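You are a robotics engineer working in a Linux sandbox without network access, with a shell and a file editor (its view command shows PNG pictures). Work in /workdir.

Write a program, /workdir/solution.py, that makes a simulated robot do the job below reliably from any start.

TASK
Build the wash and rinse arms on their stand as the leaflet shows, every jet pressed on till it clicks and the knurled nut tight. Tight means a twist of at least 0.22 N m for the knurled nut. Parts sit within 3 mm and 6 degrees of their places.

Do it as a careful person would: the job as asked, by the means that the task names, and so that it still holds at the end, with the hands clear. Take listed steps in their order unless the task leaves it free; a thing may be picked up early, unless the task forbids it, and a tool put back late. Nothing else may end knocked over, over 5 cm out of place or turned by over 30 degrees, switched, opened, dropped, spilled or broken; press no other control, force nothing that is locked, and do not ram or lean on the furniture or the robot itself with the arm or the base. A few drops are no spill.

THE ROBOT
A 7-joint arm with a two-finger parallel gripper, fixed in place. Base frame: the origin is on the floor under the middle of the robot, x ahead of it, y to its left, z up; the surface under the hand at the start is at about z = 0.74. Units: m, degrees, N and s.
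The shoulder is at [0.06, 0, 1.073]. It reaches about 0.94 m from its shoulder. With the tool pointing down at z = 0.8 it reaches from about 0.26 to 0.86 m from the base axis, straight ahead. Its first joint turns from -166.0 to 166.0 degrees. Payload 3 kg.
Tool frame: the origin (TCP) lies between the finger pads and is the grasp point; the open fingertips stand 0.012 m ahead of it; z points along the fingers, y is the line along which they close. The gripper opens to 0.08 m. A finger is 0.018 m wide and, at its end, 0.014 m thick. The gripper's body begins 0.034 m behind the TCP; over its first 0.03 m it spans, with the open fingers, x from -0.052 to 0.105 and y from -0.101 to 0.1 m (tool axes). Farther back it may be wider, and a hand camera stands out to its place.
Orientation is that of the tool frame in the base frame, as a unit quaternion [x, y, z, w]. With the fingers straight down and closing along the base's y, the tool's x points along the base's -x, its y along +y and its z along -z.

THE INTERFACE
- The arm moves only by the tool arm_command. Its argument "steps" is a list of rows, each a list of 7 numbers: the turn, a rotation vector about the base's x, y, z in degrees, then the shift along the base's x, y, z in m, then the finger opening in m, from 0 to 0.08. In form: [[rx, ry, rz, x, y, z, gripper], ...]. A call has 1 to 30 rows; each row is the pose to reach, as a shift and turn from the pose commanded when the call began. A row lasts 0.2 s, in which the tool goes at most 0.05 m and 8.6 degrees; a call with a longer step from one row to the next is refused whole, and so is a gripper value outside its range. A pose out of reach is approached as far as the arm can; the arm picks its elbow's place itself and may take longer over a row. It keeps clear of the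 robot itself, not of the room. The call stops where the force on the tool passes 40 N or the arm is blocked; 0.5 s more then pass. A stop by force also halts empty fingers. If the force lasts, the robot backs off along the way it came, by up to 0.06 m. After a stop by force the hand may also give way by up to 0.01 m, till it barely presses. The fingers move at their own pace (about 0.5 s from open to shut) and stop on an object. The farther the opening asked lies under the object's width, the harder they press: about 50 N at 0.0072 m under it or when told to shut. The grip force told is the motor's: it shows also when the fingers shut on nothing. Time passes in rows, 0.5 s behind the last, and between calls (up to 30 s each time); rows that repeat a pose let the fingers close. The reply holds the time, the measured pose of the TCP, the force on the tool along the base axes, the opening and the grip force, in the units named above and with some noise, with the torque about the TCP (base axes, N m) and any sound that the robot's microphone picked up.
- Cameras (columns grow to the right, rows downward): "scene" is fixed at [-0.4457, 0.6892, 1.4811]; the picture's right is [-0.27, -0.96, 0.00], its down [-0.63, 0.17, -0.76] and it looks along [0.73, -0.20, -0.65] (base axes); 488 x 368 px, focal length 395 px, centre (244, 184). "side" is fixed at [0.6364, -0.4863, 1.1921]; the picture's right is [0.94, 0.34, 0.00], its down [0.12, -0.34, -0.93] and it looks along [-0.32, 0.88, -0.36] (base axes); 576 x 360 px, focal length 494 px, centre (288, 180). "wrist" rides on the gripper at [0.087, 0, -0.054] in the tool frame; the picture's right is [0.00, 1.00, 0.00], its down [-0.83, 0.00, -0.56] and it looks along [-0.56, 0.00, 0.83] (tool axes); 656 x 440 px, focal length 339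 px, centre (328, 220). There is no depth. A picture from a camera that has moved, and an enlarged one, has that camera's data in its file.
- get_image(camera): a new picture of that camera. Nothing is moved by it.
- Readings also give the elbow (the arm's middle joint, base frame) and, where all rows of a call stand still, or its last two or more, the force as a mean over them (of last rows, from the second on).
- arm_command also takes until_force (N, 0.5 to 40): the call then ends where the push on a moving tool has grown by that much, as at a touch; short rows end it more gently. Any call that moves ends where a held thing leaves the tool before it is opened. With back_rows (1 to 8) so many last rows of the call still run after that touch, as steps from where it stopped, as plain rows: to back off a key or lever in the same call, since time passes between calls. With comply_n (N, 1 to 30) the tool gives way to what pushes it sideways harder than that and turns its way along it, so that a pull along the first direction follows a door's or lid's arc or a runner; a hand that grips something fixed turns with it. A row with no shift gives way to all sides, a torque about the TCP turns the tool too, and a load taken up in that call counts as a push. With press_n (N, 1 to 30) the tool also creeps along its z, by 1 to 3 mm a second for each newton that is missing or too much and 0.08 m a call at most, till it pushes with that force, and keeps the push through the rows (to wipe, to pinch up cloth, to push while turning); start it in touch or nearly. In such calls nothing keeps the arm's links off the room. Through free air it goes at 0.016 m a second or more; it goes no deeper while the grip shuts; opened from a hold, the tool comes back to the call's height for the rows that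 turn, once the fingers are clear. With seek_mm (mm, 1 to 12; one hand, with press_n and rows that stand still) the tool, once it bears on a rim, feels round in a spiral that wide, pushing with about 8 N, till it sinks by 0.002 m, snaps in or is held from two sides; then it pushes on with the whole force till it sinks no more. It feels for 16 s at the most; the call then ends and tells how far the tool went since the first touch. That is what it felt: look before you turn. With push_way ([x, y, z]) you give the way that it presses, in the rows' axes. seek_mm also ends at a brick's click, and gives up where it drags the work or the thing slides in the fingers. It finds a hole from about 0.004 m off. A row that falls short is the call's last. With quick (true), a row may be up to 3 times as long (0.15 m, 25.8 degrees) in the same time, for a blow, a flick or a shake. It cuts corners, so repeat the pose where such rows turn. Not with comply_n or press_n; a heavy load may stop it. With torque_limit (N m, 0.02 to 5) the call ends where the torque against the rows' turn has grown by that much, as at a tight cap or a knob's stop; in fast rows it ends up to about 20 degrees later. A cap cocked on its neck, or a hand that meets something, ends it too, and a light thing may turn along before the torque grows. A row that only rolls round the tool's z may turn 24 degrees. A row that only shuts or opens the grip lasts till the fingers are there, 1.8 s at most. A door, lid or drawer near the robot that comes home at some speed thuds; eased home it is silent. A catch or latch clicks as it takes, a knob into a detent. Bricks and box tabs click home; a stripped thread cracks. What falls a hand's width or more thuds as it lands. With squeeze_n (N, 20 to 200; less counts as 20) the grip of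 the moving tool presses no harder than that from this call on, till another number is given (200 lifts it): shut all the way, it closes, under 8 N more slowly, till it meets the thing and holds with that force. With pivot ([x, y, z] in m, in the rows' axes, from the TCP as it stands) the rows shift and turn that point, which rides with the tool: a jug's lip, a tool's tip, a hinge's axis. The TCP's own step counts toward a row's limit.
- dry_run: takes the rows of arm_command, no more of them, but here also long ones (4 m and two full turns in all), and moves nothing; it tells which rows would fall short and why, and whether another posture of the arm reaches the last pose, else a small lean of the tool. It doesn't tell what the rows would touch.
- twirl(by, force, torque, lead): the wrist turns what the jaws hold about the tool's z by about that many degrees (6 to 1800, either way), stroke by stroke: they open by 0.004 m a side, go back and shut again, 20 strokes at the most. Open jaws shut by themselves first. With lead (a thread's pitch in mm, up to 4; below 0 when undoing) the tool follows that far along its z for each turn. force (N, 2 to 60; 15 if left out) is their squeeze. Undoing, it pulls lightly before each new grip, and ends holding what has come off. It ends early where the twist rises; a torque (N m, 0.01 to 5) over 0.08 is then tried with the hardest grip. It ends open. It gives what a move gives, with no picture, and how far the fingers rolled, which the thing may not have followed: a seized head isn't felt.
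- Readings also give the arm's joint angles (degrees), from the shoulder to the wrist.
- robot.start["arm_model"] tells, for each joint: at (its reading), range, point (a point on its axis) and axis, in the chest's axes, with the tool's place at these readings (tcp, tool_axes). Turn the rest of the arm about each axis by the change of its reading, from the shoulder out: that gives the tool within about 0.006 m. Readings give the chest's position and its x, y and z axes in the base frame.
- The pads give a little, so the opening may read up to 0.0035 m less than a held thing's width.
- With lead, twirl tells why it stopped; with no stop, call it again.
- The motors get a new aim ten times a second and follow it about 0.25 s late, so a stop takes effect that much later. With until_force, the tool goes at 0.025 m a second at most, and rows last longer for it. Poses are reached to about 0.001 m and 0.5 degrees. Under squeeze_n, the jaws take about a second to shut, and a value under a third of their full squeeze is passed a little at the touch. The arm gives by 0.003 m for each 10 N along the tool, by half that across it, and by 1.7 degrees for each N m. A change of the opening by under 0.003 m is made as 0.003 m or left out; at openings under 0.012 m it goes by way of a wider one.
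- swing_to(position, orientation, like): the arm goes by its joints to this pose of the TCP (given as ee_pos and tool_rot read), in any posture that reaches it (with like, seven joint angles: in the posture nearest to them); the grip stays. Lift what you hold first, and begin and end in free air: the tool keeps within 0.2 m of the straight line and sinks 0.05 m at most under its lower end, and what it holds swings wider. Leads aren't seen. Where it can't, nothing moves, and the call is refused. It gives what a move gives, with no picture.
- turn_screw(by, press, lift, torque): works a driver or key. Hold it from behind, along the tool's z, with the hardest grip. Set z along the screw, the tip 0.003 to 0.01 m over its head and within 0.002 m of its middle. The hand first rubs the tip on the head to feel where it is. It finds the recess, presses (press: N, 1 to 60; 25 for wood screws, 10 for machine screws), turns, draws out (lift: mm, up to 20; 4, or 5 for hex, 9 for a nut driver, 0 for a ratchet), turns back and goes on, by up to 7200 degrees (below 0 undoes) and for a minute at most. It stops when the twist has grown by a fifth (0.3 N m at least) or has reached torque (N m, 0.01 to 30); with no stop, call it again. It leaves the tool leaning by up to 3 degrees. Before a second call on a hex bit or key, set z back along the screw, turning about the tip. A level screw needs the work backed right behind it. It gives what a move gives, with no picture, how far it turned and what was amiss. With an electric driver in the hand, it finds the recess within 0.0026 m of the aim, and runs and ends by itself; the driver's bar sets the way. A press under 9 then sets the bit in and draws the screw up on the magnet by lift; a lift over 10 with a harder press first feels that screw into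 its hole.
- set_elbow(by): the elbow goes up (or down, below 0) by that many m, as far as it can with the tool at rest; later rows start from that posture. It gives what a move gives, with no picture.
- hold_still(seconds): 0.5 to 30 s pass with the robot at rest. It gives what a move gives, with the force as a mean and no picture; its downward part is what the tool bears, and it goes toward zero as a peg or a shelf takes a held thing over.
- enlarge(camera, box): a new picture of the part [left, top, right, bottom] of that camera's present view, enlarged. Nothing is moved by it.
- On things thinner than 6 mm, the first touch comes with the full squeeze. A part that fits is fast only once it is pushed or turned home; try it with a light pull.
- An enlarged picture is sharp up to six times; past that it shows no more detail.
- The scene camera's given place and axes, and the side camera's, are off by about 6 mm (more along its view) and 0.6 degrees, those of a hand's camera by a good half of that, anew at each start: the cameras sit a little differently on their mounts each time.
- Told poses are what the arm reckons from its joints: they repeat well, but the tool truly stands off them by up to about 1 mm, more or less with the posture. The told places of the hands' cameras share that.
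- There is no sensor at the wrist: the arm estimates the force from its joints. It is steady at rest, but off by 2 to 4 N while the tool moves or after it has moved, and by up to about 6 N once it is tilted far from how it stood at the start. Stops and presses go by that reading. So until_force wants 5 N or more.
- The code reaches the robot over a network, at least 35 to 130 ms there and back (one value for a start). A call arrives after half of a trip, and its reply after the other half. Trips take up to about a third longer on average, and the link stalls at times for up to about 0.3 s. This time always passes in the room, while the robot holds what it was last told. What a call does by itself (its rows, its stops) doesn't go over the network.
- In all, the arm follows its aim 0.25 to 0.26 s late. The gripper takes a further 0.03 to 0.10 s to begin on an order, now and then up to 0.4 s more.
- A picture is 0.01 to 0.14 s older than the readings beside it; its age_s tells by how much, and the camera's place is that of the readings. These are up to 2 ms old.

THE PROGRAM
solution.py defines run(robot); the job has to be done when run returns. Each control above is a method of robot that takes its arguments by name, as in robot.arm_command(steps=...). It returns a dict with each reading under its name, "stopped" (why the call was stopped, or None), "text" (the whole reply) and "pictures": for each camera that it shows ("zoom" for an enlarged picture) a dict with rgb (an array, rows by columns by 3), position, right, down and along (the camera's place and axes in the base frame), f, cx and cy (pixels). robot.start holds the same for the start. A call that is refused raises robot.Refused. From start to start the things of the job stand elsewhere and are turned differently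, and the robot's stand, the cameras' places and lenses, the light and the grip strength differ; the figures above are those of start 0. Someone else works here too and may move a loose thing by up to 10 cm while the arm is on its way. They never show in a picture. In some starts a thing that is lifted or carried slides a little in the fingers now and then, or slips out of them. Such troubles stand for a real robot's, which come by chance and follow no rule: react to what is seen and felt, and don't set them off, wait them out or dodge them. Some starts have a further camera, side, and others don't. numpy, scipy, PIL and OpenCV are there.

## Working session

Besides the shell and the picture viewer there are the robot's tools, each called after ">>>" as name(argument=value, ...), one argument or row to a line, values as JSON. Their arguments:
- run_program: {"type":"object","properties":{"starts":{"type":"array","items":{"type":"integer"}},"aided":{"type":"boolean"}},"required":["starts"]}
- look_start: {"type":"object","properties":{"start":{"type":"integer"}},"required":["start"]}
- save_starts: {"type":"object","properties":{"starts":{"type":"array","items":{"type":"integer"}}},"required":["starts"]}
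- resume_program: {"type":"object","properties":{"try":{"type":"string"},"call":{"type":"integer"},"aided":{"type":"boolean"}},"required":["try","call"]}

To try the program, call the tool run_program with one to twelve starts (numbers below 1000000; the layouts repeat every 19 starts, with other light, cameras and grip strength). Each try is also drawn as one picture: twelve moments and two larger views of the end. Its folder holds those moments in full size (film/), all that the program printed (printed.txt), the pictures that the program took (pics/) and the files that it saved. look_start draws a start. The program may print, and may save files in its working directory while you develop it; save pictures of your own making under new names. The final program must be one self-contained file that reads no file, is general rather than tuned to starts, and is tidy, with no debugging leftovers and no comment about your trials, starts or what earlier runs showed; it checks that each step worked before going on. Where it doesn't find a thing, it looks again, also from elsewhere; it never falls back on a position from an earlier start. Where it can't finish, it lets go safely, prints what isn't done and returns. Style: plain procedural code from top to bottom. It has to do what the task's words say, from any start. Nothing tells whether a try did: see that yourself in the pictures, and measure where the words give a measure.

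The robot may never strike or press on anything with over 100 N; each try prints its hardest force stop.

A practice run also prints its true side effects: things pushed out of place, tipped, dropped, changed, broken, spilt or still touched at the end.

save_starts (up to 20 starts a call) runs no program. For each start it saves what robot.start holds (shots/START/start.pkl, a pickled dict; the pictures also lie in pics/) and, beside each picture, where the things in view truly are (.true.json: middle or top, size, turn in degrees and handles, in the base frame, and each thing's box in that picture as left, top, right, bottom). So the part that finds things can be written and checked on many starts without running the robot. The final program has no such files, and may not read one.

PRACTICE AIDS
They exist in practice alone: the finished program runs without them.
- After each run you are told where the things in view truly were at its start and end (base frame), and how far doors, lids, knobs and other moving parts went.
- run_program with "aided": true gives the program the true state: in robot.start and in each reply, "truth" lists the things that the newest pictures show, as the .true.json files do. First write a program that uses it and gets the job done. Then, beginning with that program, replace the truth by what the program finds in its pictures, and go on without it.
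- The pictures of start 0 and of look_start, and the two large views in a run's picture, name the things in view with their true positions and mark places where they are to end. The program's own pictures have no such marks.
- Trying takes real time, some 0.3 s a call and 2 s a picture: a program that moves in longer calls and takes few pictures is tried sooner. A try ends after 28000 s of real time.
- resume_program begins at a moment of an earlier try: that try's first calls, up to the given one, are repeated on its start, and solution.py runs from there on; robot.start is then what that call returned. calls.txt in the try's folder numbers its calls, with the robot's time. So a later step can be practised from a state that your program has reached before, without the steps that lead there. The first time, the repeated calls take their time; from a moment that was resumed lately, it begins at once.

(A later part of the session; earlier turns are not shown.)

```bash
cd /workdir; cat src/f_parts.py src/g_handling.py
```

```text
# ---------------------------------------------------------------- finding the parts

def mats(job):
    return [thing for thing in job.furniture if thing[0] is MAT]


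def obstacles(job, *without):
    """The convex solids of all that is known to be on the table, but for these loose parts."""
    things = built(job) + [(MAT_BERTH if model is MAT else model, pose) for model, pose in job.furniture]
    things += [(part.model, part.pose) for part in job.loose if part not in without and part.exact]
    solids = []
    for model, pose in things:
        solids += [thinned(solid) for solid in placed(model, pose)]
    for part in job.loose:
        if part not in without and not part.exact:
            reach = part.model.radius + 4
            solids.append(carry(part.pose, lathe([(reach, 0), (reach, part.model.half + 3)], corners=10)))
    return solids


def surface(job, points):
    """The height of the table, mat, pedestal or stand's foot under each point."""
    height = np.full(np.shape(points)[:-1], job.table)
    for model, pose in job.furniture[1:] + [(STAND, job.stand)]:
        for solid in model.solids[:2]:
            over = (abs(carry(inv(pose), points)[..., :2]) < solid.max(0)[:2]).all(-1)
            height = np.maximum(height, over * carry(pose, solid)[:, 2].max())
    return height


def in_sight(job, room, tool, target, beyond):
    """Whether the camera's line of sight is free from beyond that far off the target."""
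    eye = (tool @ job.mount)[:3, 3]
    sight = np.linspace(target + beyond * unit(eye - target), eye, 24)
    return clearance(room, np.eye(4), np.c_[sight, np.full(len(sight), 4)]) > 0


def go_look(job, target, distance, side, tilt, size=None):
    """Looks at a target from as near to the wanted viewpoint as the hand can get."""
    room, hand = make_room(job, obstacles(job)), hand_points(job.opening)
    changes = grid((0, 40, 80, 130), (0, -20, 20, -40, 40), (0, -15, 15, -30))
    for farther, aside, tipped in changes[np.argsort(norm(changes / (2, 1, 1), axis=1), kind="stable")]:
        tool = viewpoint(job, target, distance + farther, side + aside, tilt + tipped)
        if (in_sight(job, room, tool, target, 45) and clearance(room, tool, hand) > 15
                and reachable(job, room, tool) is not None and travel(job, tool)):
            return look(job, None if size is None else target, size)
    return []


def hide(views, things):
    """Masks these things in the views."""
    for view in views:
        for model, pose in things:
            view.blind |= cover(view, placed(model, pose), 1)


def find_furniture(job, views, area):
    """The leaflet, by its lower edge, and the two mats."""
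    behind = make_area(job.home, (-500, 500), (100, 420), 2.5)
    _, pose = spot_rim(views, grid((-210, 210), [0], [5.5]), behind, np.arange(-45, 45), 1)[0]
    leaflet = fit(LEAFLET, pose, views, (20, 12, 6, 4, 2.5, 1.5), (20, 5, 0.01, 0.001, 0.001, 2), pose[:3, :3])
    job.furniture = [(LEAFLET, leaflet.pose)] + [thing for thing in job.furniture if thing[0] is PEDESTAL]
    hide(views, job.furniture[:1] + built(job))
    for _, pose in spot_rim(views, MAT.solids[0][[1, 3, 7, 5]], area, np.arange(0, 180, 2), 2):
        mat = fit(MAT, pose, views, (6, 4, 2.5, 1.5), (5, 5, 0.01, 0.001, 0.001, 2))
        job.furniture.append((MAT, mat.pose))


def find_arm(model, views, area):
    middle, sketch = shift(z=8 + model.half), shape(model.solids, [(model.rim, 1)], floor=0)
    spots = spot_rim(views, carry(middle, model.rim), area, np.arange(0, 180, 2), 5)
    fits = [fit(sketch, pose @ middle, views, (6, 4, 2.5, 1.5), (8, 5, 4, 3, 4, 2), pose[:3, :3])
            for _, pose in spots]
    return best_of(fits)


def tones(image):
    """Brightness, red less green and blue less green, as logarithms."""
    return np.log(image + 15.0) @ [[1 / 3, 1, 0], [1 / 3, -1, -1], [1 / 3, 0, 1]]


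def table_maps(views, area, height):
    """Maps of the colour, of how it stands out from its surroundings, and of the edges."""
    backgrounds = []
    for view in views:
        span = 52 * view.f * -view.pose[2, 2] / (view.pose[2, 3] - area.corner[2, 3])
        backgrounds.append(cv2.medianBlur(view.rgb, 2 * int(span / 2) + 1))
    images = [softened(view)[0] for view in views]
    contrast = [np.log((image + 15) / (background + 15.0)) for image, background in zip(images, backgrounds)]
    return Record(area=area, height=height, tone=mosaic(views, map(tones, images), area, height),
                  odd=np.minimum(norm(mosaic(views, contrast, area, height), axis=2) / 0.8, 1),
                  edges=edge_maps(views, area, height))


def spot_round(job, model, maps, count):
    """The places that are most like a round part in colour and outline, with a score each."""
    tint, spread = model.tint
    likeness = maps.odd * np.exp(-0.5 * (((maps.tone - job.table_tone - tint) / spread) ** 2).sum(2))
    radius = round(model.radius / maps.area.cell)
    steps = np.arange(-3 * radius, 3 * radius + 1) * maps.area.cell / model.radius
    offsets = steps + 1j * steps[:, None]
    disc, around = abs(offsets) < 1, abs(abs(offsets) - 2.35) < 0.65
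    rim = (abs(abs(offsets) - 1.15) < 0.35) * np.exp(2j * np.angle(offsets))
    roundness = cv2.filter2D(maps.edges[0], -1, rim.real) + cv2.filter2D(maps.edges[1], -1, rim.imag)
    score = (cv2.filter2D(likeness, -1, disc / disc.sum()) * np.maximum(roundness, 0) / abs(rim).sum()
             * np.exp(-3 * cv2.filter2D(maps.odd, -1, around / around.sum())))
    return [(score[row, column], carry(maps.area.corner, (column * maps.area.cell, row * maps.area.cell, 0)))
            for column, row in peaks(score, 4 * radius - 1, count)]


def beside(point, places):
    return any(norm((place - point)[:2]) < 15 for place in places)


def behind_leaflet(job, point):
    x, y, _ = carry(inv(job.furniture[0][1]), point)
    return abs(x) < 240 and y > 0


def list_parts(job, views):
    """Works out what lies where from views of the whole table."""
    area = make_area(job.home, (-600, 600), (-340, 420), 2.5)
    find_furniture(job, views, area)
    wanted = [model for model, _, _ in STEPS[job.done:]]
    known, job.loose = job.loose, []
    for model in (LONG_ARM, SHORT_ARM):
        if model in wanted:
            found = find_arm(model, views, area)
            job.loose.append(Record(model=model, pose=found.pose, exact=True))
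            hide(views, [(model, found.pose)])
    maps = table_maps(views, make_area(job.home, (-600, 600), (-340, 420), 2), 14)
    job.table_tone = np.median(maps.tone[maps.tone[..., 0] > 0], axis=0)
    for model in (RED_JET, BLUE_JET, NUT, BLACK_JET, WASHER, BUSH):
        spots = spot_round(job, model, maps, 10) if model in wanted else []
        before = [part.pose[:3, 3] for part in known if part.model is model]
        taken = [part.pose[:3, 3] for part in job.loose] + [place for kind, place in job.barren if kind is model]
        spots = [(score * (1 + 2 * beside(point, before)), point) for score, point in spots
                 if score > 0.012 and not beside(point, taken) and not behind_leaflet(job, point)]
        spots.sort(key=lambda spot: -spot[0])
        for _, point in spots[:wanted.count(model)]:
            point[2] = surface(job, point) + model.half + 8 * (model is WASHER)
            job.loose.append(Record(model=model, pose=frame(point), exact=False))


def survey(job):
    """Looks over the whole table, from other sides each time."""
    job.surveys += 1
    sides, views = np.array((-45, 0, 45)) + (-15, 0, 20)[job.surveys % 3], []
    for k, x in enumerate((-330, 0, 330)):
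        for side in sides[::(-1) ** k]:
            views += go_look(job, carry(job.home, (x, 10, 0)), 430, side, 8)
    list_parts(job, views)


def upright(model, pose):
    """The like pose of a turned part that has its y axis level and, if both ends are alike, z up."""
    if model.family == "arm":
        return pose
    if model.family == "collar" and lean(pose) > 90:
        pose = pose @ spin("x", 180)
    return frame(pose[:3, 3]) @ spin("z", heading(pose[:3, 2])) @ spin("y", lean(pose))


def first_guesses(job, part, looks, thorough):
    """Poses from which to start matching a part."""
    model, centre = part.model, part.pose[:3, 3]
    if model.family == "arm":
        return [part.pose] + [level(part.pose) @ shift(x) @ spin("x", roll) @ spin("y", pitch)
                              for x in (-5, 5) for roll in (-15, 0, 15) for pitch in (-2, 2)]
    area, spots = make_area(shift(*centre[:2], job.table), (-75, 75), (-75, 75), 1.5), [(0, centre)]
    for height in model.half + np.array((0, 4, 8, 16)):
        maps = table_maps([group[0] for group in looks], area, height)
        spots += [(score, point + (0, 0, height)) for score, point in spot_round(job, model, maps, 4)
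                  if norm((point - centre)[:2]) < 22]
    points = [max(spots, key=lambda spot: spot[0])[1]]
    points += [np.r_[points[0][:2], surface(job, points[0]) + model.half], centre]
    if thorough:
        points += list(np.r_[centre[:2], job.table + model.half] + grid((-8, 0, 8), (-8, 0, 8), (0, 8)))
    points = [point for k, point in enumerate(points) if all(norm(point - other) > 3 for other in points[:k])]
    return [frame(point) @ spin("z", yaw) @ spin("y", rest) for point in points for rest in model.rests
            for yaw in range(0, 360, 36 if 30 < rest < 180 else 90 if rest % 180 else 360)]


def match_part(job, part, looks, thorough):
    """The best match for a part in close views, and how far it leads a match that lies otherwise."""
    model = part.model
    views = sum(looks, []) if model.family == "arm" else [group[1] for group in looks]
    fits = [fit(model, guess, views, (5, 3.5, 2.2), (5, 5, 5, 15, 15, 15))
            for guess in first_guesses(job, part, looks, thorough)]
    fits = [fit(model, found.pose, views, (2, 1.5, 1, 0.7), (2, 2, 2, 10, 10, 10), others=mats(job))
            for found in sorted(fits, key=lambda found: -found.score)[:8]]
    for found in fits:
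        found.pose = upright(model, found.pose)
        points = part_points(model, found.pose)[:, :3]
        gap = np.min(points[:, 2] - surface(job, points))
        found.score -= 0.03 * np.clip(abs(gap) - 1.5, 0, 4) * (model is not WASHER)
    best = best_of(fits)
    rivals = [found.score for found in fits if found.pose[:3, 2] @ best.pose[:3, 2] < 0.94
              and (model.family != "collar" or found.pose[:3, 2] @ best.pose[:3, 2] > -0.94)]
    return best, best.score - max(rivals, default=0)


def mistaken(job, model, pose, views):
    """Whether this is a jet with the colour of another kind."""
    if model.family != "jet":
        return False
    pixels = np.vstack([view.rgb[cover(view, placed(model, pose))] for view in views])
    hue = (np.median(tones(pixels), axis=0) - job.table_tone)[1:]
    return model is not min((BLACK_JET, RED_JET, BLUE_JET), key=lambda jet: norm(hue - jet.tint[0][1:]))


def examine(job, part):
    """Finds a loose part's exact pose from close by."""
    distance, size = (260, 170) if part.model.family == "arm" else (180, 70)
    looks, found = [], None
    for side, tilt in ((-50, -10), (50, 5), (130, 0), (-130, 0), (0, 20)):
        group = go_look(job, part.pose[:3, 3], distance, side + 7 * (job.surveys % 3), tilt, size)
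        if not group:
            continue
        looks.append(group)
        if len(looks) > 1:
            found, lead = match_part(job, part, looks, False)
            if found.score < 0.5:
                found, lead = match_part(job, part, looks, True)
            if (found.score > 0.4 and lead > 0.08) or (found.score < 0.2 and len(looks) > 2):
                break
    if not found or found.score < 0.3 or mistaken(job, part.model, found.pose, looks[0]):
        job.barren.append((part.model, part.pose[:3, 3]))
        raise Setback(f"no {part.model.name} lies where one was seen")
    part.pose, part.exact = found.pose, True


# ---------------------------------------------------------------- taking and setting down

def work_left(model, tilt):
    """What it costs to leave a part at this lean: little if it then falls upright."""
    tilt = abs(wrap(tilt))
    if model.family == "collar":
        tilt = min(tilt, 180 - tilt)
    return tilt if tilt < 31 else 120 + abs(tilt - 90)


def grips(model):
    """Ways to close on a part: the frame between the fingers, the width, the line that they press
    on, and the cost of the grip."""
    width, middle = 2 * model.radius, shift(z=np.mean(model.flank))
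    flank = grid([0], [0], np.linspace(min(model.flank), max(model.flank), 21))
    if model.family == "arm":
        sides = [spin("z", yaw) @ shift(-model.hub - 16) for yaw in (0, 180)]
    else:
        sides = [middle @ spin("z", yaw) for yaw in range(0, 360, 15)]
    ways = [(side @ spin("y", -tilt), width, carry(side @ inv(middle), flank),
             abs(tilt) if abs(tilt) <= SLANT else 100 + work_left(model, tilt - np.clip(tilt, -27, 44)))
            for side in sides for tilt in range(-180, 180, 5)]
    if 90 in getattr(model, "rests", ()):
        ways += [(spin("x", end) @ spin("y", tilt), 2 * model.half, grid(np.linspace(-3, 3, 21), [0], [0]), 350)
                 for end in (90, -90) for tilt in range(0, 360, 10)]
    return ways


def rake_grips(model):
    """Like grips, for an arm that is to reach far: it's held near one end by a hand that leans back."""
    flank = grid([0], [0], np.linspace(*model.flank, 21))
    sides = [spin("z", yaw) @ shift(100) for yaw in (0, 180)]
    return [(side @ spin("y", back), 2 * model.radius, carry(side, flank), 2 * (25 - back))
            for side in sides for back in range(0, 26, 5)]


def near_room(job, point, *without):
    """The obstacles that a hand at that point could meet."""
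    return make_room(job, [solid for solid in obstacles(job, *without) if norm(
        np.maximum(abs(solid.mean(0) - point) - np.ptp(solid, axis=0) / 2, 0)[:2]) < 300])


def holds(part, room, tool, width, line_pressed):
    """Ways to shift and open the hand at a grip so that it's clear and holds, each with a cost."""
    ahead = unit(np.cross(tool[:3, 1], (0, 0, -1)))
    up, found = np.cross(tool[:3, 1], ahead), []
    for aside in (0, -2.5, 2.5, -5, 5):
        start = frame(aside * ahead) @ tool @ shift(z=-part.model.depth)
        for gap, extra in ((16, 0), (10, 6), (6, 20)):
            points = np.vstack([hand_points(width + gap), hand_points(width)])
            lift = lift_needed(room, start, points, up)
            pose = frame(lift * up) @ start
            pressed = carry(inv(pose) @ part.pose, line_pressed)
            outside = norm(np.maximum(abs(pressed[:, ::2] - (0, 2.5)) - (7.5, 8), 0), axis=1)
            on_pads = np.interp(outside, (0, 1.5, 3.2), (1, 0.4, 0.12), right=0)
            overlap = on_pads.mean() * norm(pressed[-1] - pressed[0])
            if overlap > 0.6:
                cost = 30 / overlap + 60 / overlap ** 2 + 1.5 * abs(aside) + lift + extra
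                found.append((cost, pose, width + gap))
            if lift == 0 or lift > 30:
                break
    return sorted(found, key=lambda hold: hold[0])


def plan_grasp(job, part, straight, ways=grips):
    """The best grasp of a part, preferably unlike those tried on it there.

    Straight asks for one along its axis, where there is a choice.
    """
    room, options, best = near_room(job, part.pose[:3, 3], part), [], Record(cost=np.inf)
    ahead, centre = attitude(job.aim)[0], part.pose[:3, 3]
    tried = [tool[:3, :3] for tool, place in job.tried if beside(centre, [place])]
    for grip, width, line_pressed, work in ways(part.model):
        tool = part.pose @ grip @ spin("x", 180)
        if tool[2, 2] >= -0.55 or abs(tool[2, 1]) >= 0.42:  # not from above, or rolled too far
            continue
        yaw, tilt, roll = attitude(tool)
        if tilt > -36:
            cost = work * (1 + 2 * straight) + abs(roll) / 2 + abs(tilt) / 10 + abs(wrap(yaw - ahead)) / 40
            cost += 60 * sum(np.sum(tool[:3, :3] * other) > 2.85 for other in tried)
            options.append((cost, work, tool, width, line_pressed))
    for cost, work, tool, width, line_pressed in sorted(options, key=lambda option: option[0]):
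        if cost + 6 > best.cost:
            break
        if reachable(job, room, raised(tool @ shift(z=-10), 5)) is None:
            continue
        for extra, pose, opening in holds(part, room, tool, width, line_pressed)[:4]:
            blind = not in_sight(job, room, raised(pose, 35), centre, part.model.radius + 6)
            total = cost + extra + 150 * blind
            if total < best.cost and reachable(job, room, pose) is not None and accessible(job, raised(pose, 35)):
                best = Record(cost=total, tool=pose, opening=opening, width=width, ready=work < 100, blind=blind)
    if best.cost == np.inf:
        raise Setback(f"the fingers can't get at the {part.model.name}")
    return best


def steer(job, goal):
    """The aim that brings the tool to a pose, given how far it stands off its aim now."""
    return frame(np.clip((job.aim - tool_pose(job))[:3, 3], -1.5, 1.5)) @ goal


def pick(job, part, grasp):
    """Grasps a part, after a last look at it, and lifts it."""
    model, pose = part.model, part.pose
    job.tried.append((grasp.tool, pose[:3, 3]))
    set_opening(job, grasp.opening)
    if not travel(job, raised(grasp.tool, 35)):
        raise Setback(f"there is no free way to the {model.name}")
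    if not grasp.blind:
        views = look(job, pose[:3, 3], 130 if model.family == "arm" else 60)
        found = fit(model, pose, views[1:], (2.5, 1.5, 1, 0.7), (1.5, 1.5, 0.2, 0.5, 0.5, 0.5),
                    others=built(job) + mats(job))
        if found.score < 0.25:
            raise Setback(f"the {model.name} has been moved")
        pose = found.pose
    tool = frame((pose - part.pose)[:3, 3] * (1, 1, 0)) @ grasp.tool
    move(job, steer(job, raised(tool, 22)))
    if touch(job, steer(job, tool), 10, 4) and tool_pose(job)[2, 3] > tool[2, 3] + 2:
        raise Setback(f"the fingers met something beside the {model.name}")
    set_opening(job, grasp.width - 11)
    width, pose = 1000 * job.reading["width"], inv(tool_pose(job)) @ pose
    if not -4 < width - grasp.width < 2.5:
        set_opening(job, grasp.opening)
        raise Setback(f"the fingers missed the {model.name}")
    job.loose.remove(part)
    if model is WASHER and part.pose[2, 3] > surface(job, part.pose[:3, 3]) + 7:
        job.furniture.append((PEDESTAL, level(part.pose)))
    job.held, job.lifted = Record(model=model, pose=shift(y=-pose[1, 3]) @ pose, width=width), True
    move(job, raised(job.aim, 30), 10)


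def check_grip(job, views):
    """Measures how the part really sits in the fingers, and masks it in the views."""
    held, tool = job.held, views[0].tool
    expected, axes = tool @ held.pose, tool[:3, :3]
    found = fit(held.model, expected, views[1:], (1.5, 1, 0.7, 0.5), (1, 0.4, 0.3, 0.7, 2, 1), axes)
    slid = [fit(held.model, nudge(expected, np.r_[axes @ (x, 0, z), tilt * axes[:, 1]]), views[1:],
                (3, 2, 1.2, 0.7, 0.5), (3, 0.4, 3, 0.7, 8, 1), axes)
            for x, z, tilt in grid((-3, 3), (-2, 2, 6), (-15, 0, 15))]
    found = best_of([found] + [other for other in slid if other.score > found.score + 0.06])
    held.pose = inv(tool) @ found.pose
    hide(views, [(held.model, found.pose)])
    return found.score > 0.25


def look_at_grip(job):
    model = job.held.model
    radius = model.hub if model.family == "arm" else 13 + model.radius / 2
    return look(job, (job.aim @ job.held.pose)[:3, 3], 2.6 * radius)


def free_spots(job, model):
    """Places on the mats that are clear of other things and well within reach, the nearest first."""
    spots = np.vstack([carry(pose, grid(np.arange(-60, 61, 20), np.arange(-130, 131, 20), [8]))
                       for _, pose in mats(job)])
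    taken = np.vstack([part_points(part.model, part.pose)[:, :2] for part in job.loose]
                      + [[pose[:2, 3] for kind, pose in job.furniture if kind is PEDESTAL] + [(0, 0)]])
    to_hand, to_shoulder, to_stand = (norm((spots - point)[:, :2], axis=1)
                                      for point in (job.aim[:3, 3], job.arm.shoulder, job.stand[:3, 3]))
    crowding = np.maximum(45 + model.radius - norm(spots[:, None, :2] - taken, axis=2).min(1), 0)
    stretch, cramp = np.maximum(abs(to_shoulder - 550) - 120, 0), np.maximum(ELBOW_ROOM - to_stand, 0)
    return spots[np.argsort(to_hand + 20 * crowding + 6 * (stretch + cramp))]


def plan_set_down(job):
    """The tool pose that leaves the held part on a mat, as near to upright as can be."""
    held, options = job.held, []
    part, hand = part_points(held.model, held.pose), hand_points(held.width + 10)
    for tilt in np.arange(-35, 56, 1.0):
        tool = pointing((0, 0, 0), 0, tilt)
        lowest = min(carry(tool, part[:, :3])[:, 2].min(), np.min(carry(tool, hand[:, :3])[:, 2] - hand[:, 3]))
        drop = carry(tool, part[:, :3])[:, 2].min() - lowest
        cost = work_left(held.model, lean(tool @ held.pose)) + 8 * drop + abs(tilt) / 10
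        options.append((cost, shift(*-(tool @ held.pose)[:2, 3], 0.4 - lowest) @ tool))
    stance = min(options, key=lambda option: option[0])[1]
    turns = sorted(range(-180, 180, 20), key=abs)
    for spot in free_spots(job, held.model)[:60]:
        room = near_room(job, spot)
        for tool in (frame(spot) @ spin("z", attitude(job.aim)[0] + angle) @ stance for angle in turns):
            if (not wrist_strain(job, tool) and clearance(room, raised(tool, 4), np.vstack([hand, part])) > 3
                    and all(reachable(job, room, raised(tool, z)) is not None for z in (0, 30))
                    and accessible(job, raised(tool, 12))):
                return tool
    raise Setback(f"there is no room to set the {held.model.name} down")


def release(job, gap=10):
    """Opens the fingers off the held part, and returns the part as it then lies."""
    held, job.held = job.held, None
    set_opening(job, held.width + gap)
    return Record(model=held.model, pose=tool_pose(job) @ held.pose, exact=False)


def set_down(job):
    """Leaves the held part on a mat, and returns it as a loose part."""
    check_grip(job, look_at_grip(job))
    tool = plan_set_down(job)
    if not travel(job, raised(tool, 12)):
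        raise Setback(f"there is no free way to set the {job.held.model.name} down")
    touch(job, steer(job, tool), 7)
    part = release(job)
    part.pose = part.pose if part.model.family == "arm" else frame(part.pose[:3, 3])
    job.loose.append(part)
    move(job, raised(job.aim, 30), 10)
    return part


def grasp_cost(job, part):
    try:
        return plan_grasp(job, part, False).cost
    except Setback:
        return np.inf


def clear_way(job):
    """Moves those parts to a mat that would be harder to get at when their turn comes."""
    for part in list(job.loose):
        if part.model.family != "arm" and norm((part.pose - job.stand)[:2, 3]) < ELBOW_ROOM:
            examine(job, part)
            its_turn = max(k for k, step in enumerate(STEPS) if step[0] is part.model)
            if grasp_cost(Record(**{**vars(job), "done": its_turn}), part) > grasp_cost(job, part) + 25:
                pick(job, part, plan_grasp(job, part, False))
                set_down(job)
                job.lifted = False


def far_out(job, part):
    return norm(part.pose[:3, 3] - job.arm.shoulder) > EASY_REACH


def plan_sweep(job, part):
    """The tool poses between which the held arm's far end, moving sideways, draws a part in best.

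    Other jets that lie far out may be swept along.
    """
    held, centre, outward = job.held, part.pose[:3, 3], part.pose[:3, 3] - job.arm.shoulder
    strays = [other for other in job.loose if other.model.family == "jet" and far_out(job, other)]
    room, lane = make_room(job, obstacles(job)), make_room(job, obstacles(job, part, *strays))
    rake = np.vstack([hand_points(held.width), part_points(held.model, held.pose)])
    blade = held.pose @ spin("z", 180 * (held.pose[0, 0] > 0)) @ shift(95, 0, -held.model.half)
    body, options = part_points(part.model, raised(part.pose, 3)), []
    for yaw, height, _ in grid(range(0, 360, 5), (2.5, 10.5), [0]):  # just over the table, or over the mats
        way, length = spin("z", yaw)[:3, 0], 0
        behind = centre - (part.model.radius + held.model.radius + 10) * way
        across = yaw + 90 * np.sign(np.cross(way, outward)[2])
        start = shift(*behind[:2], job.table + height) @ spin("z", across) @ inv(blade)
        if job.table + height + 8 > body[:, 2].max() or clearance(room, start, rake) < 0:
            continue
        while (length < min(240, -way @ outward) and norm(outward + length * way) > EASY_REACH - 20
               and clearance(lane, frame((length + 10) * way), body) > 0
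               and clearance(lane, frame((length + 20) * way) @ start, rake) > 0):
            length += 10
        if norm(outward + length * way) < norm(outward) - 15 and solve_arm(job, start) is not None:
            cost = max(norm(outward + length * way), EASY_REACH - 20) + length / 20 + height / 2
            options.append((cost, start, frame((length + 10) * way) @ start))
    for _, start, end in sorted(options, key=lambda option: option[0]):
        if passable(job, [raised(start, 40)] + line(start, end)) and accessible(job, raised(start, 40)):
            return start, end
    raise Setback(f"the {part.model.name} lies out of reach")


def rake_in(job, part):
    """Draws a part nearer with the short arm, if that isn't built in yet."""
    rake = next((other for other in job.loose if other.model is SHORT_ARM and other is not part), None)
    if rake is None:
        raise Setback(f"the {part.model.name} lies out of reach")
    examine(job, rake)
    pick(job, rake, plan_grasp(job, rake, False, rake_grips))
    check_grip(job, look_at_grip(job))
    start, end = plan_sweep(job, part)
    if not travel(job, raised(start, 40)) or touch(job, start, 10, 4):
        raise Setback(f"the short arm doesn't get behind the {part.model.name}")
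    touch(job, end, 10, 4)
    move(job, frame(5 * unit((start - end)[:3, 3])) @ job.aim)
    move(job, raised(job.aim, 40), 10)
    set_down(job)


def fetch(job, model, straight):
    """Gets a part of this kind into the fingers, standing it up first if need be."""
    parts = [part for part in job.loose if part.model is model]
    if not parts:
        raise Setback(f"no {model.name} is in sight")
    parts.sort(key=lambda part: norm((part.pose - job.stand)[:3, 3]))
    part = parts[job.setbacks % len(parts)]
    for _ in range(6):
        examine(job, part)
        if far_out(job, part) and grasp_cost(job, part) == np.inf:
            rake_in(job, part)
            raise Setback(f"the {model.name} had to be raked in")
        grasp = plan_grasp(job, part, straight)
        pick(job, part, grasp)
        if grasp.ready:
            return
        part = set_down(job)
    raise Setback(f"the {model.name} won't stand up")
```

```bash
cd /workdir; cat src/h_assembly.py src/y_main.py; cat show.sh; cat dev/z_log.py
```

```text
# ---------------------------------------------------------------- building

def seat(job, step):
    """Where a step's part belongs, and how far above that it first meets its nipple or the spindle."""
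    model, carrier, place = step
    return job.stand @ place_of(job, step), 8 if carrier else SPINDLE_TOP + model.half - place[2, 3]


def sight_seat(job, step, views):
    """Brings the stand's pose, and that of the arm that carries a step's part, up to date."""
    if not track_stand(job, views):
        return False
    arm = step[1]
    if arm:
        pose, others = job.stand @ job.arms[arm.name], [thing for thing in built(job) if thing[0] is not arm]
        found = best_of(fit(arm, pose @ spin("z", yaw), views, (3, 2, 1.2, 0.7, 0.5),
                            (0.5, 0.5, 0.2, 0.2, 0.05, 1), pose[:3, :3], others) for yaw in (0, -1, 1))
        if found.score < 0.25:
            return False
        job.arms[arm.name] = inv(job.stand) @ found.pose
    return True


def sight_nipple(arm, target, view):
    """A jet's place on an arm, as its nipple shows it from close by."""
    found = best_of(fit(arm.nipple, target @ frame(offset), [view], (1.2, 0.8, 0.5, 0.4), (1, 1) + (0.01,) * 4)
                    for offset in grid((-1.2, 0, 1.2), range(-2, 3), [0]))
    return found.pose if found.score > 0.4 else target


def lowest_release(job, step, tool):
    """The tool pose, at or above this one, at which the hand is clear of the spindle and the stack."""
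    model = step[0]
    if model.family in ("arm", "jet"):
        return tool
    tips = carry(tool, grid((-9, 9), [0], [12]))[:, 2].min()
    bottom = seat(job, step)[0][2, 3] - model.half
    return raised(tool, max(0, bottom + 1 - tips, job.table + SPINDLE_TOP - 29 - tool[2, 3]))


def plan_mount(job, step):
    """The turn of the held part about its axis at which the hand can best bring it to its place."""
    model, carrier, _ = step
    held, (target, entry), room = job.held, seat(job, step), near_room(job, job.stand[:3, 3])
    liked = heading((target - job.stand)[:3, 3]) if carrier else bearing(job, target[:3, 3]) + 180
    tools = {yaw: target @ spin("z", yaw) @ inv(held.pose)
             for yaw in range(0, 360, 180 if model.family == "arm" else 5)}
    costs = {yaw: abs(wrap(attitude(tool)[0] - liked)) + wrist_strain(job, tool) for yaw, tool in tools.items()}
    for yaw in sorted(costs, key=costs.get):
        tool, low = tools[yaw], lowest_release(job, step, tools[yaw])
        if (clearance(room, raised(low, 3), hand_points(held.width + 8)) > 0
                and reachable(job, room, tool) is not None and accessible(job, raised(tool, entry + 30))):
            return yaw
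    return None


def thread_on(job, step, tool, entry):
    """Feels the held part's bore onto its peg. The tool pose is the one with the part in its place."""
    needed = 1.3 if step[0] is NUT else 4.5
    for offset in OFFSETS:
        aim = frame(level(tool)[:3, :2] @ offset) @ tool
        move(job, steer(job, raised(aim, entry + 3)), 8)
        touch(job, steer(job, raised(aim, entry - needed - 1)))
        if tool_pose(job)[2, 3] < aim[2, 3] + entry - needed:
            return aim
        move(job, raised(job.aim, 3))
    raise Setback(f"the {step[0].name} doesn't go on")


def mount(job, step):
    """Carries the held part to its place, measures both, puts it on and lets go."""
    model, carrier, _ = step
    for _ in range(4):
        yaw, (target, entry) = plan_mount(job, step), seat(job, step)
        if yaw is None or not travel(job, raised(target @ spin("z", yaw) @ inv(job.held.pose), entry + 30)):
            raise Setback(f"the {model.name} can't be put on as it is held")
        before, views = job.held.pose, look_at_grip(job)
        if not check_grip(job, views):
            raise Setback(f"the {model.name} sits oddly in the fingers")
        views = [views[0], look(job, raised(target, entry - model.half)[:3, 3], 70)[1]]
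        hide(views, [(model, views[0].tool @ job.held.pose)])
        if not sight_seat(job, step, views):
            find_stand(job)
        elif norm(difference(job.held.pose, before)[3:]) < 4:
            break
    else:
        raise Setback(f"the place for the {model.name} isn't seen clearly")
    target, entry = seat(job, step)
    if carrier:
        target = sight_nipple(carrier, target, views[1])
    job.sounds = ""
    tool = thread_on(job, step, target @ spin("z", yaw) @ inv(job.held.pose), entry)
    if model.family == "jet":
        touch(job, raised(tool, -4), 10, 1)
    elif model is not NUT:
        touch(job, steer(job, raised(lowest_release(job, step, tool), 0.5)), 10, 4)
    release(job, 8)
    move(job, raised(job.aim, 25), 10)


def clicked(job):
    return "snap" in job.sounds


def press_jet(job, step):
    """Presses a jet with the shut fingertips, harder and harder, till it clicks.

    To keep the jet straight the hand yields sideways, makes up for the way in which the robot's arm
    gives, and follows the short arm, which tips when it is pressed beyond its rest.
    """
    top, room = carry(seat(job, step)[0], (0, 0, step[0].half + 12)), near_room(job, job.stand[:3, 3])
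    for angle in sorted(range(-180, 180, 15), key=abs):
        tip = pointing(top, attitude(job.aim)[0] + angle)
        if clearance(room, tip, hand_points(0)) > 0 and travel(job, raised(tip, 15)):
            break
    else:
        raise Setback(f"the fingers can't get at the {step[0].name}")
    set_opening(job, 0)
    move(job, steer(job, raised(tip, 4)))
    follow(job, [job.aim] * 3)
    unloaded, force = np.array(job.reading["mean force"]), np.zeros(3)
    giving = spin("z", bearing(job, top))[:2, 0]
    tipping = unit((top - job.stand[:3, 3])[:2]) * (step[1] is SHORT_ARM and abs(step[2][0, 3]) > 84)
    for stage in range(14):
        deeper = np.clip((PRESS + 3 * job.setbacks - force[2]) / 4, 0, 3)
        aside = np.clip(0.13 * force[:2], -1.2, 1.2) - 0.15 * deeper * giving + 2.1 * (stage in (1, 2)) * tipping
        goal = shift(*aside, -deeper) @ job.aim
        if follow(job, [goal] * 4) or clicked(job) or tool_pose(job)[2, 3] < tip[2, 3] - 7:
            break
        force = job.reading["mean force"] - unloaded
    move(job, raised(tip, 15), 5)
    if not clicked(job):
        raise Setback(f"the {step[0].name} doesn't click")


def find_seated(job, step):
    """Looks at a step's place. Returns the part's pose, there or higher up its peg, or None."""
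    model, (target, entry) = step[0], seat(job, step)
    arm, looks = model.family == "arm", []
    for side in (-35, 45, 130):
        group = go_look(job, target[:3, 3], 260 if arm else 180, side, 10, 170 if arm or entry > 40 else 80)
        if not sight_seat(job, step, group):
            continue
        looks.append(group if arm else group[1:])
        target = seat(job, step)[0]
        fits = [fit(model, raised(target, z), sum(looks, []), (2.5, 1.5, 1, 0.7), (0.3, 0.3, 2, 1.5, 1.5, 1),
                    others=built(job)) for z in np.arange(0, entry + 2, 3)]
        found = best_of(fits)
        if (found.score > 0.33 and len(looks) > 1) or (found.score > 0.5 and clicked(job)):
            bare = model is WASHER and found.pose[2, 3] < target[2, 3] - 1.5  # its seat looks much like it
            return None if bare else found.pose
    return None


def sits_right(job, step, pose):
    """Whether a part is in its place. A jet that has clicked only has to be on the right nipple."""
    error, latched = difference(pose, seat(job, step)[0]), step[0].family == "jet" and clicked(job)
    return norm(error[:3]) < 8 if latched else norm(error[:3]) < 2.8 and norm(error[3:]) < 5


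def tighten_nut(job, step):
    """Runs the nut down its thread till it is seated and takes the torque."""
    tight, target = False, seat(job, step)[0]
    for _ in range(9):
        pose = find_seated(job, step)
        if pose is None:
            break
        height = pose[2, 3] - target[2, 3]
        if tight and height < 1.5:
            return
        set_opening(job, 2 * NUT.radius + 12)
        grip = carry(seat(job, step)[0], (0, 0, height + np.mean(NUT.flank) + NUT.depth))
        tool = pointing(grip, bearing(job, grip) - 90)  # leaves the wrist most of its range for tightening
        if not travel(job, raised(tool, 25)) or touch(job, steer(job, tool), 12, 4):
            raise Setback("the fingers can't get at the nut")
        job.reading = job.robot.twirl(by=1080, force=15, torque=TORQUE, lead=1.5)
        job.aim, job.opening = tool_pose(job), min(1000 * job.reading["width"], 80)
        tight = "torque asked for" in (job.reading["stopped"] or "")
        ease_wrist(job)
        move(job, raised(job.aim, 25), 10)
    raise Setback("the nut doesn't come tight")


def build_step(job, step):
    """Fetches a step's part, puts it on and checks that it sits in its place."""
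    model = step[0]
    pose = find_seated(job, step) if job.lifted else None
    if pose is None and not (model.family == "jet" and clicked(job)):
        fetch(job, model, job.setbacks > 0)
        mount(job, step)
    elif pose is not None and model is not NUT and not sits_right(job, step, pose):
        part = Record(model=model, pose=pose, exact=True)
        job.loose.append(part)
        pick(job, part, plan_grasp(job, part, True))
        mount(job, step)
    if model.family == "jet" and not clicked(job):
        press_jet(job, step)
    if model is NUT:
        tighten_nut(job, step)
    pose = find_seated(job, step)
    if pose is None or not sits_right(job, step, pose):
        raise Setback(f"the {model.name} doesn't sit in its place")
    if model.family == "arm":
        job.arms[model.name] = inv(job.stand) @ pose


def back_off(job):
    """Lifts the hand clear and empties it. A part that won't come off the stand is let go."""
    ease_wrist(job)
    at_stand = job.stand is not None and norm((job.aim - job.stand)[:2, 3]) < 200
    clear = at_height(job.aim, max(job.aim[2, 3], job.table + (135 if at_stand else 55)))
    if touch(job, clear, 15, 5) and at_stand and job.held:
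        release(job)
    if job.held:
        set_down(job)


def leave(job):
    """Ends with the hand empty and clear. At worst a held part is lowered and left where it is."""
    try:
        back_off(job)
    except (Setback, job.robot.Refused):
        if job.held:
            touch(job, at_height(job.aim, job.table), 7, 4)
            release(job)
    if job.stand is not None:
        glide(job, route(job, job.aim, aloft(job, job.aim, UPRIGHT)) or [raised(job.aim, 40)])


# ---------------------------------------------------------------- the job

def begin_step(job):
    job.setbacks, job.sounds, job.lifted = 0, "", False
    job.barren = []  # places that held no such part as they seemed to


def begin(robot):
    """The record of all that is known about the robot and the table."""
    model, start = robot.start["arm_model"], robot.start
    axes = Rotation.from_matrix(np.transpose(model["tool_axes"])).as_matrix()
    arm = Record(at=np.array(model["at"]), range=np.array(model["range"]), points=1000 * np.array(model["point"]),
                 axes=unit(np.array(model["axis"])), chest=frame(1000 * np.array(start["chest position"])),
                 tool=frame(1000 * np.array(model["tcp"]), axes))
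    arm.shoulder = carry(arm.chest, arm.points[0])
    job = Record(
        robot=robot, arm=arm, reading=start, opening=80.0, held=None, told_error=np.zeros(6), surveys=0,
        table=TABLE, table_tone=None, furniture=[], loose=[],
        tried=[],  # grasps, each with the place of its part
        stand=None, home=None,  # the stand's pose now, and where it was first found
        arms={kind.name: place for kind, _, place in STEPS if kind.family == "arm"},
        done=0)
    begin_step(job)
    job.aim = tool_pose(job)
    job.mount = job.told_mount = inv(job.aim) @ make_view(start["pictures"]["wrist"]).told
    return job


def run(robot):
    job = begin(robot)
    while job.done < len(STEPS) and job.setbacks < ATTEMPTS:
        try:
            if job.home is None:
                start_up(job)
                survey(job)
            elif job.setbacks:
                back_off(job)
                set_opening(job, 50)
                find_stand(job)
                survey(job)
            if job.done == 0 and job.setbacks < 4:
                clear_way(job)
            build_step(job, STEPS[job.done])
            job.done += 1
            begin_step(job)
        except (Setback, robot.Refused) as trouble:
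            print(f"Step {job.done + 1}: {trouble}")
            job.setbacks += 1
    try:
        leave(job)
    except (Setback, robot.Refused) as trouble:
        print(trouble)
    left = [model.name for model, _, _ in STEPS[job.done:]]
    print("Not done: " + ", ".join(left) if left else "All parts are on, and the nut is tight.")
#!/bin/bash
# show.sh run [before] [width] [lines] : setbacks with context
for d in /workdir/runs/$1 ; do [ -f $d/log.txt ] || continue; echo "== $(basename $d) $(tail -1 $d/log.txt)"; grep -B${2:-3} -e SETBACK -e Traceback $d/log.txt | grep -v -e "^--" -e " swing " -e survey | cut -c1-${3:-140} | head -${4:-16}; done


import pickle as _pickle, time as _time, traceback as _tb
_L = open('log.txt', 'w'); _J = []; _N = [0, 0]
np.set_printoptions(suppress=True, precision=1, linewidth=200)
def _log(*a):
    print('%3d %5.0f' % (_N[0], _J[0].reading['time_s'] if _J else 0), *a, file=_L, flush=True)
def _wrap(name, after=None, before=None):
    f = globals()[name]
    def g(*a, **k):
        c = before(*a, **k) if before else None
        r = f(*a, **k)
        if after: after(r, c, *a, **k)
        return r
    globals()[name] = g
def _rel(p): return (inv(_J[0].stand) @ p)[:3, 3]
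def _pic(tag, views, items):
    ims = []
    for v in views:
        im = v.rgb[:, :, ::-1].copy()
        for k, (m, p) in enumerate(items):
            b, v.blind = v.blind, np.zeros_like(v.blind)
            P, _ = outline(m, p, v, 5); v.blind = b
            for u in project(v, P): cv2.circle(im, (int(u[0]*8-4), int(u[1]*8-4)), 5, [(0,255,255),(255,0,255),(0,255,0)][k%3], -1, cv2.LINE_AA, 3)
        ims.append(im)
    _N[1] += 1
    if ims: cv2.imwrite('d%03d_%s.jpg' % (_N[1], tag.replace(' ', '_')), np.hstack(ims))
    return 'd%03d' % _N[1]
class _Robot:
    def __init__(s, r): s._r = r; s.start = r.start; s.Refused = r.Refused
    def __getattr__(s, n):
        f = getattr(s._r, n)
        def g(**k):
            _N[0] += 1; r = f(**k)
            if n != 'set_elbow' and 'out of reach' in r.get('text', ''): _log('   SHORT', n, [l for l in r['text'].split(chr(10)) if 'out of reach' in l][0][45:200], np.round(r['joint angles']))
            if n == 'twirl': _log('   twirl', r.get('fingers rolled'), r.get('strokes'), np.round(r['joint angles']))
            if r.get('heard') or r.get('stopped'): _log('   <', n, r.get('heard') or '', (r.get('stopped') or '').split('; the comm')[0].replace('the force on the tool changed by as much as was asked', 'touch').replace('stopped in ', '')[:70], 'z%.1f' % (1000*r['ee_pos'][2]-_J[0].table), r['wrist_force'], r.get('fingers rolled', ''))
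            return r
        return g
_fits = []
_wrap('fit', lambda r, c, m, p, v, *a, **k: (_fits.append((m, p, v, r)), _fits.__delitem__(slice(0, -40))))
_wrap('begin', lambda r, c, *a: _J.append(r))
_wrap('calibrate', lambda r, c, job, *a: _log('cal', job.stand[:3, 3], '%.1f' % heading(job.stand[:3, 0]), difference(job.mount, job.told_mount)))
_wrap('survey', lambda r, c, job: _log('survey', ' '.join('%s(%.0f,%.0f)' % (p.model.name[:3], *_rel(p.pose)[:2]) for p in job.loose)))
_last = {}
def _m(r, c, job, part, looks, th): _last['m'] = (r, looks); _log(' match', part.model.name, len(looks), th, '%.2f+%.2f' % (r[0].score, r[1]), _rel(r[0].pose), 'lean %.0f' % lean(r[0].pose), _pic('match', [g[1] for g in looks[-2:]], [(part.model, r[0].pose)]) if r[0].score < .5 else '')
_wrap('match_part', _m)
_wrap('plan_sweep', lambda r, c, job, part: _log(' sweep', _rel(r[0]), _rel(r[1]), attitude(r[0]), 'bar', _rel(r[0] @ job.held.pose), 'cpu %.1f' % (_time.process_time() - c)), lambda *a: _time.process_time())
_wrap('plan_grasp', lambda r, c, job, part, s, *a: _log(' grasp cost %.0f' % r.cost, attitude(r.tool), (inv(r.tool) @ part.pose)[:3, 3], 'open %.0f' % r.opening, r.ready, 'BLIND' * r.blind, job.done, 'cpu %.1f' % (_time.process_time() - c)), lambda *a: _time.process_time())
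_wrap('pick', lambda r, c, job, part, g: _log(' picked sc %.2f' % _fits[-1][3].score, difference(_fits[-1][3].pose, part.pose), 'w %.1f' % job.held.width))
def _g(r, c, job, views):
    tight = _fits[-19][3].score; best = max(f[3].score for f in _fits[-18:])
    _log(' grip %.2f/%.2f' % (tight, best), difference(job.held.pose, c), _pic('grip', views[1:], [(job.held.model, views[0].tool @ job.held.pose)]))
_wrap('check_grip', _g, lambda job, v: job.held.pose)
def _s(r, c, job, step, views):
    t = seat(job, step)[0]
    if job.held: _log(' seat', r, ' '.join('%.2f' % f[3].score for f in _fits[-(5 if step[1] else 2):]), difference(t, c), _pic('seat', views[1:], built(job)))
_wrap('sight_seat', _s, lambda job, step, v: seat(job, step)[0])
_wrap('sight_nipple', lambda r, c, arm, t, v: _log(' nipple %.2f' % max(f[3].score for f in _fits[-15:]), (inv(t) @ r)[:2, 3]))
_wrap('thread_on', lambda r, c, job, step, tool, e: _log(' threaded at', (inv(level(tool)) @ r)[:2, 3], 'yaw', attitude(tool)))
_wrap('plan_set_down', lambda r, c, job: _log(' set down', _rel(r), attitude(r), 'lean %.0f' % lean(r @ job.held.pose), 'cpu %.1f' % (_time.process_time() - c)), lambda *a: _time.process_time())
_wrap('release', None, lambda job, *a: _log(' release z%.1f' % (tool_pose(job)[2, 3] - job.table), job.reading['wrist_force'], np.round(job.reading['joint angles'])))
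def _f(r, c, job, step):
    if r is None: _log(' seated None', _pic('none', _fits[-1][2][-2:], [(step[0], seat(job, step)[0])]))
    else:
        sc = [f[3].score for f in _fits if f[3].pose is r][0]
        _log(' seated %.2f' % sc, difference(r, seat(job, step)[0]), _pic('seated', _fits[-1][2][-1:], [(step[0], r)]))
_wrap('find_seated', _f)
_wrap('follow', lambda r, c, job, path, **k: job.opening == 0 and len(path) == 4 and _last.setdefault('p', []).append('%.0f/%.0f' % (job.reading['wrist_force'][2], norm(job.reading['wrist_force'][:2]))))
_wrap('press_jet', lambda r, c, *a: _log(' press', *_last.pop('p', [])))
_wrap('search_stand', lambda r, c, job: _log('stand found', job.stand[:3, 3], '%.2f' % max(f[3].score for f in _fits[-25:])))
_M = {k: v for k, v in globals().items() if isinstance(v, Record) and hasattr(v, 'solids')}
def _dump(job, step):
    _log('STEP', job.done + 1, step[0].name, step[2][:3, 3])
    def plain(o):
        if isinstance(o, Record):
            k = next((k for k, v in _M.items() if v is o), None)
            return {'_model': k} if k else {'_rec': {a: plain(b) for a, b in vars(o).items() if a not in ('robot', 'reading')}}
        return type(o)(plain(x) for x in o) if type(o) in (list, tuple) else o
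    _pickle.dump(plain(job), open('job%d.pkl' % _N[0], 'wb'))
def _undump(o):
    if isinstance(o, dict) and ('_model' in o or '_rec' in o): return _M[o['_model']] if '_model' in o else Record(**{a: _undump(b) for a, b in o['_rec'].items()})
    return type(o)(_undump(x) for x in o) if type(o) in (list, tuple) else o
_wrap('build_step', None, _dump)
_wrap('swing', lambda r, c, job, t: _log('  swing', r, c, 'to', np.round(job.reading['joint angles'])), lambda job, t: np.round(job.reading['joint angles']))
_wrap('track_stand', lambda r, c, job, v: (not r or _fits[-2][3].score < .42 or norm(difference(job.stand, c)[:2]) > 2) and _log('  track', r, '%.2f' % _fits[-1 - r][3].score, len(v), difference(_fits[-1][3].pose, c)), lambda job, v: job.stand)
_wrap('travel', lambda r, c, job, g: (_time.process_time() - c > 1.5 or not r and _last.get('t') != _N[0]) and not _last.update(t=_N[0]) and _log('  travel', r, _rel(g), attitude(g), np.round(job.reading['joint angles']), 'cpu %.1f' % (_time.process_time() - c)), lambda *a: _time.process_time())
_init = Setback.__init__
def _sb(s, why): _init(s, why); _log('SETBACK', why)
Setback.__init__ = _sb
_run = run
def run(robot):
    try: _run(_Robot(robot))
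    except Exception: _log(_tb.format_exc()); print(_tb.format_exc()[-900:])
    _log('END cpu %.0f' % _time.process_time())
```

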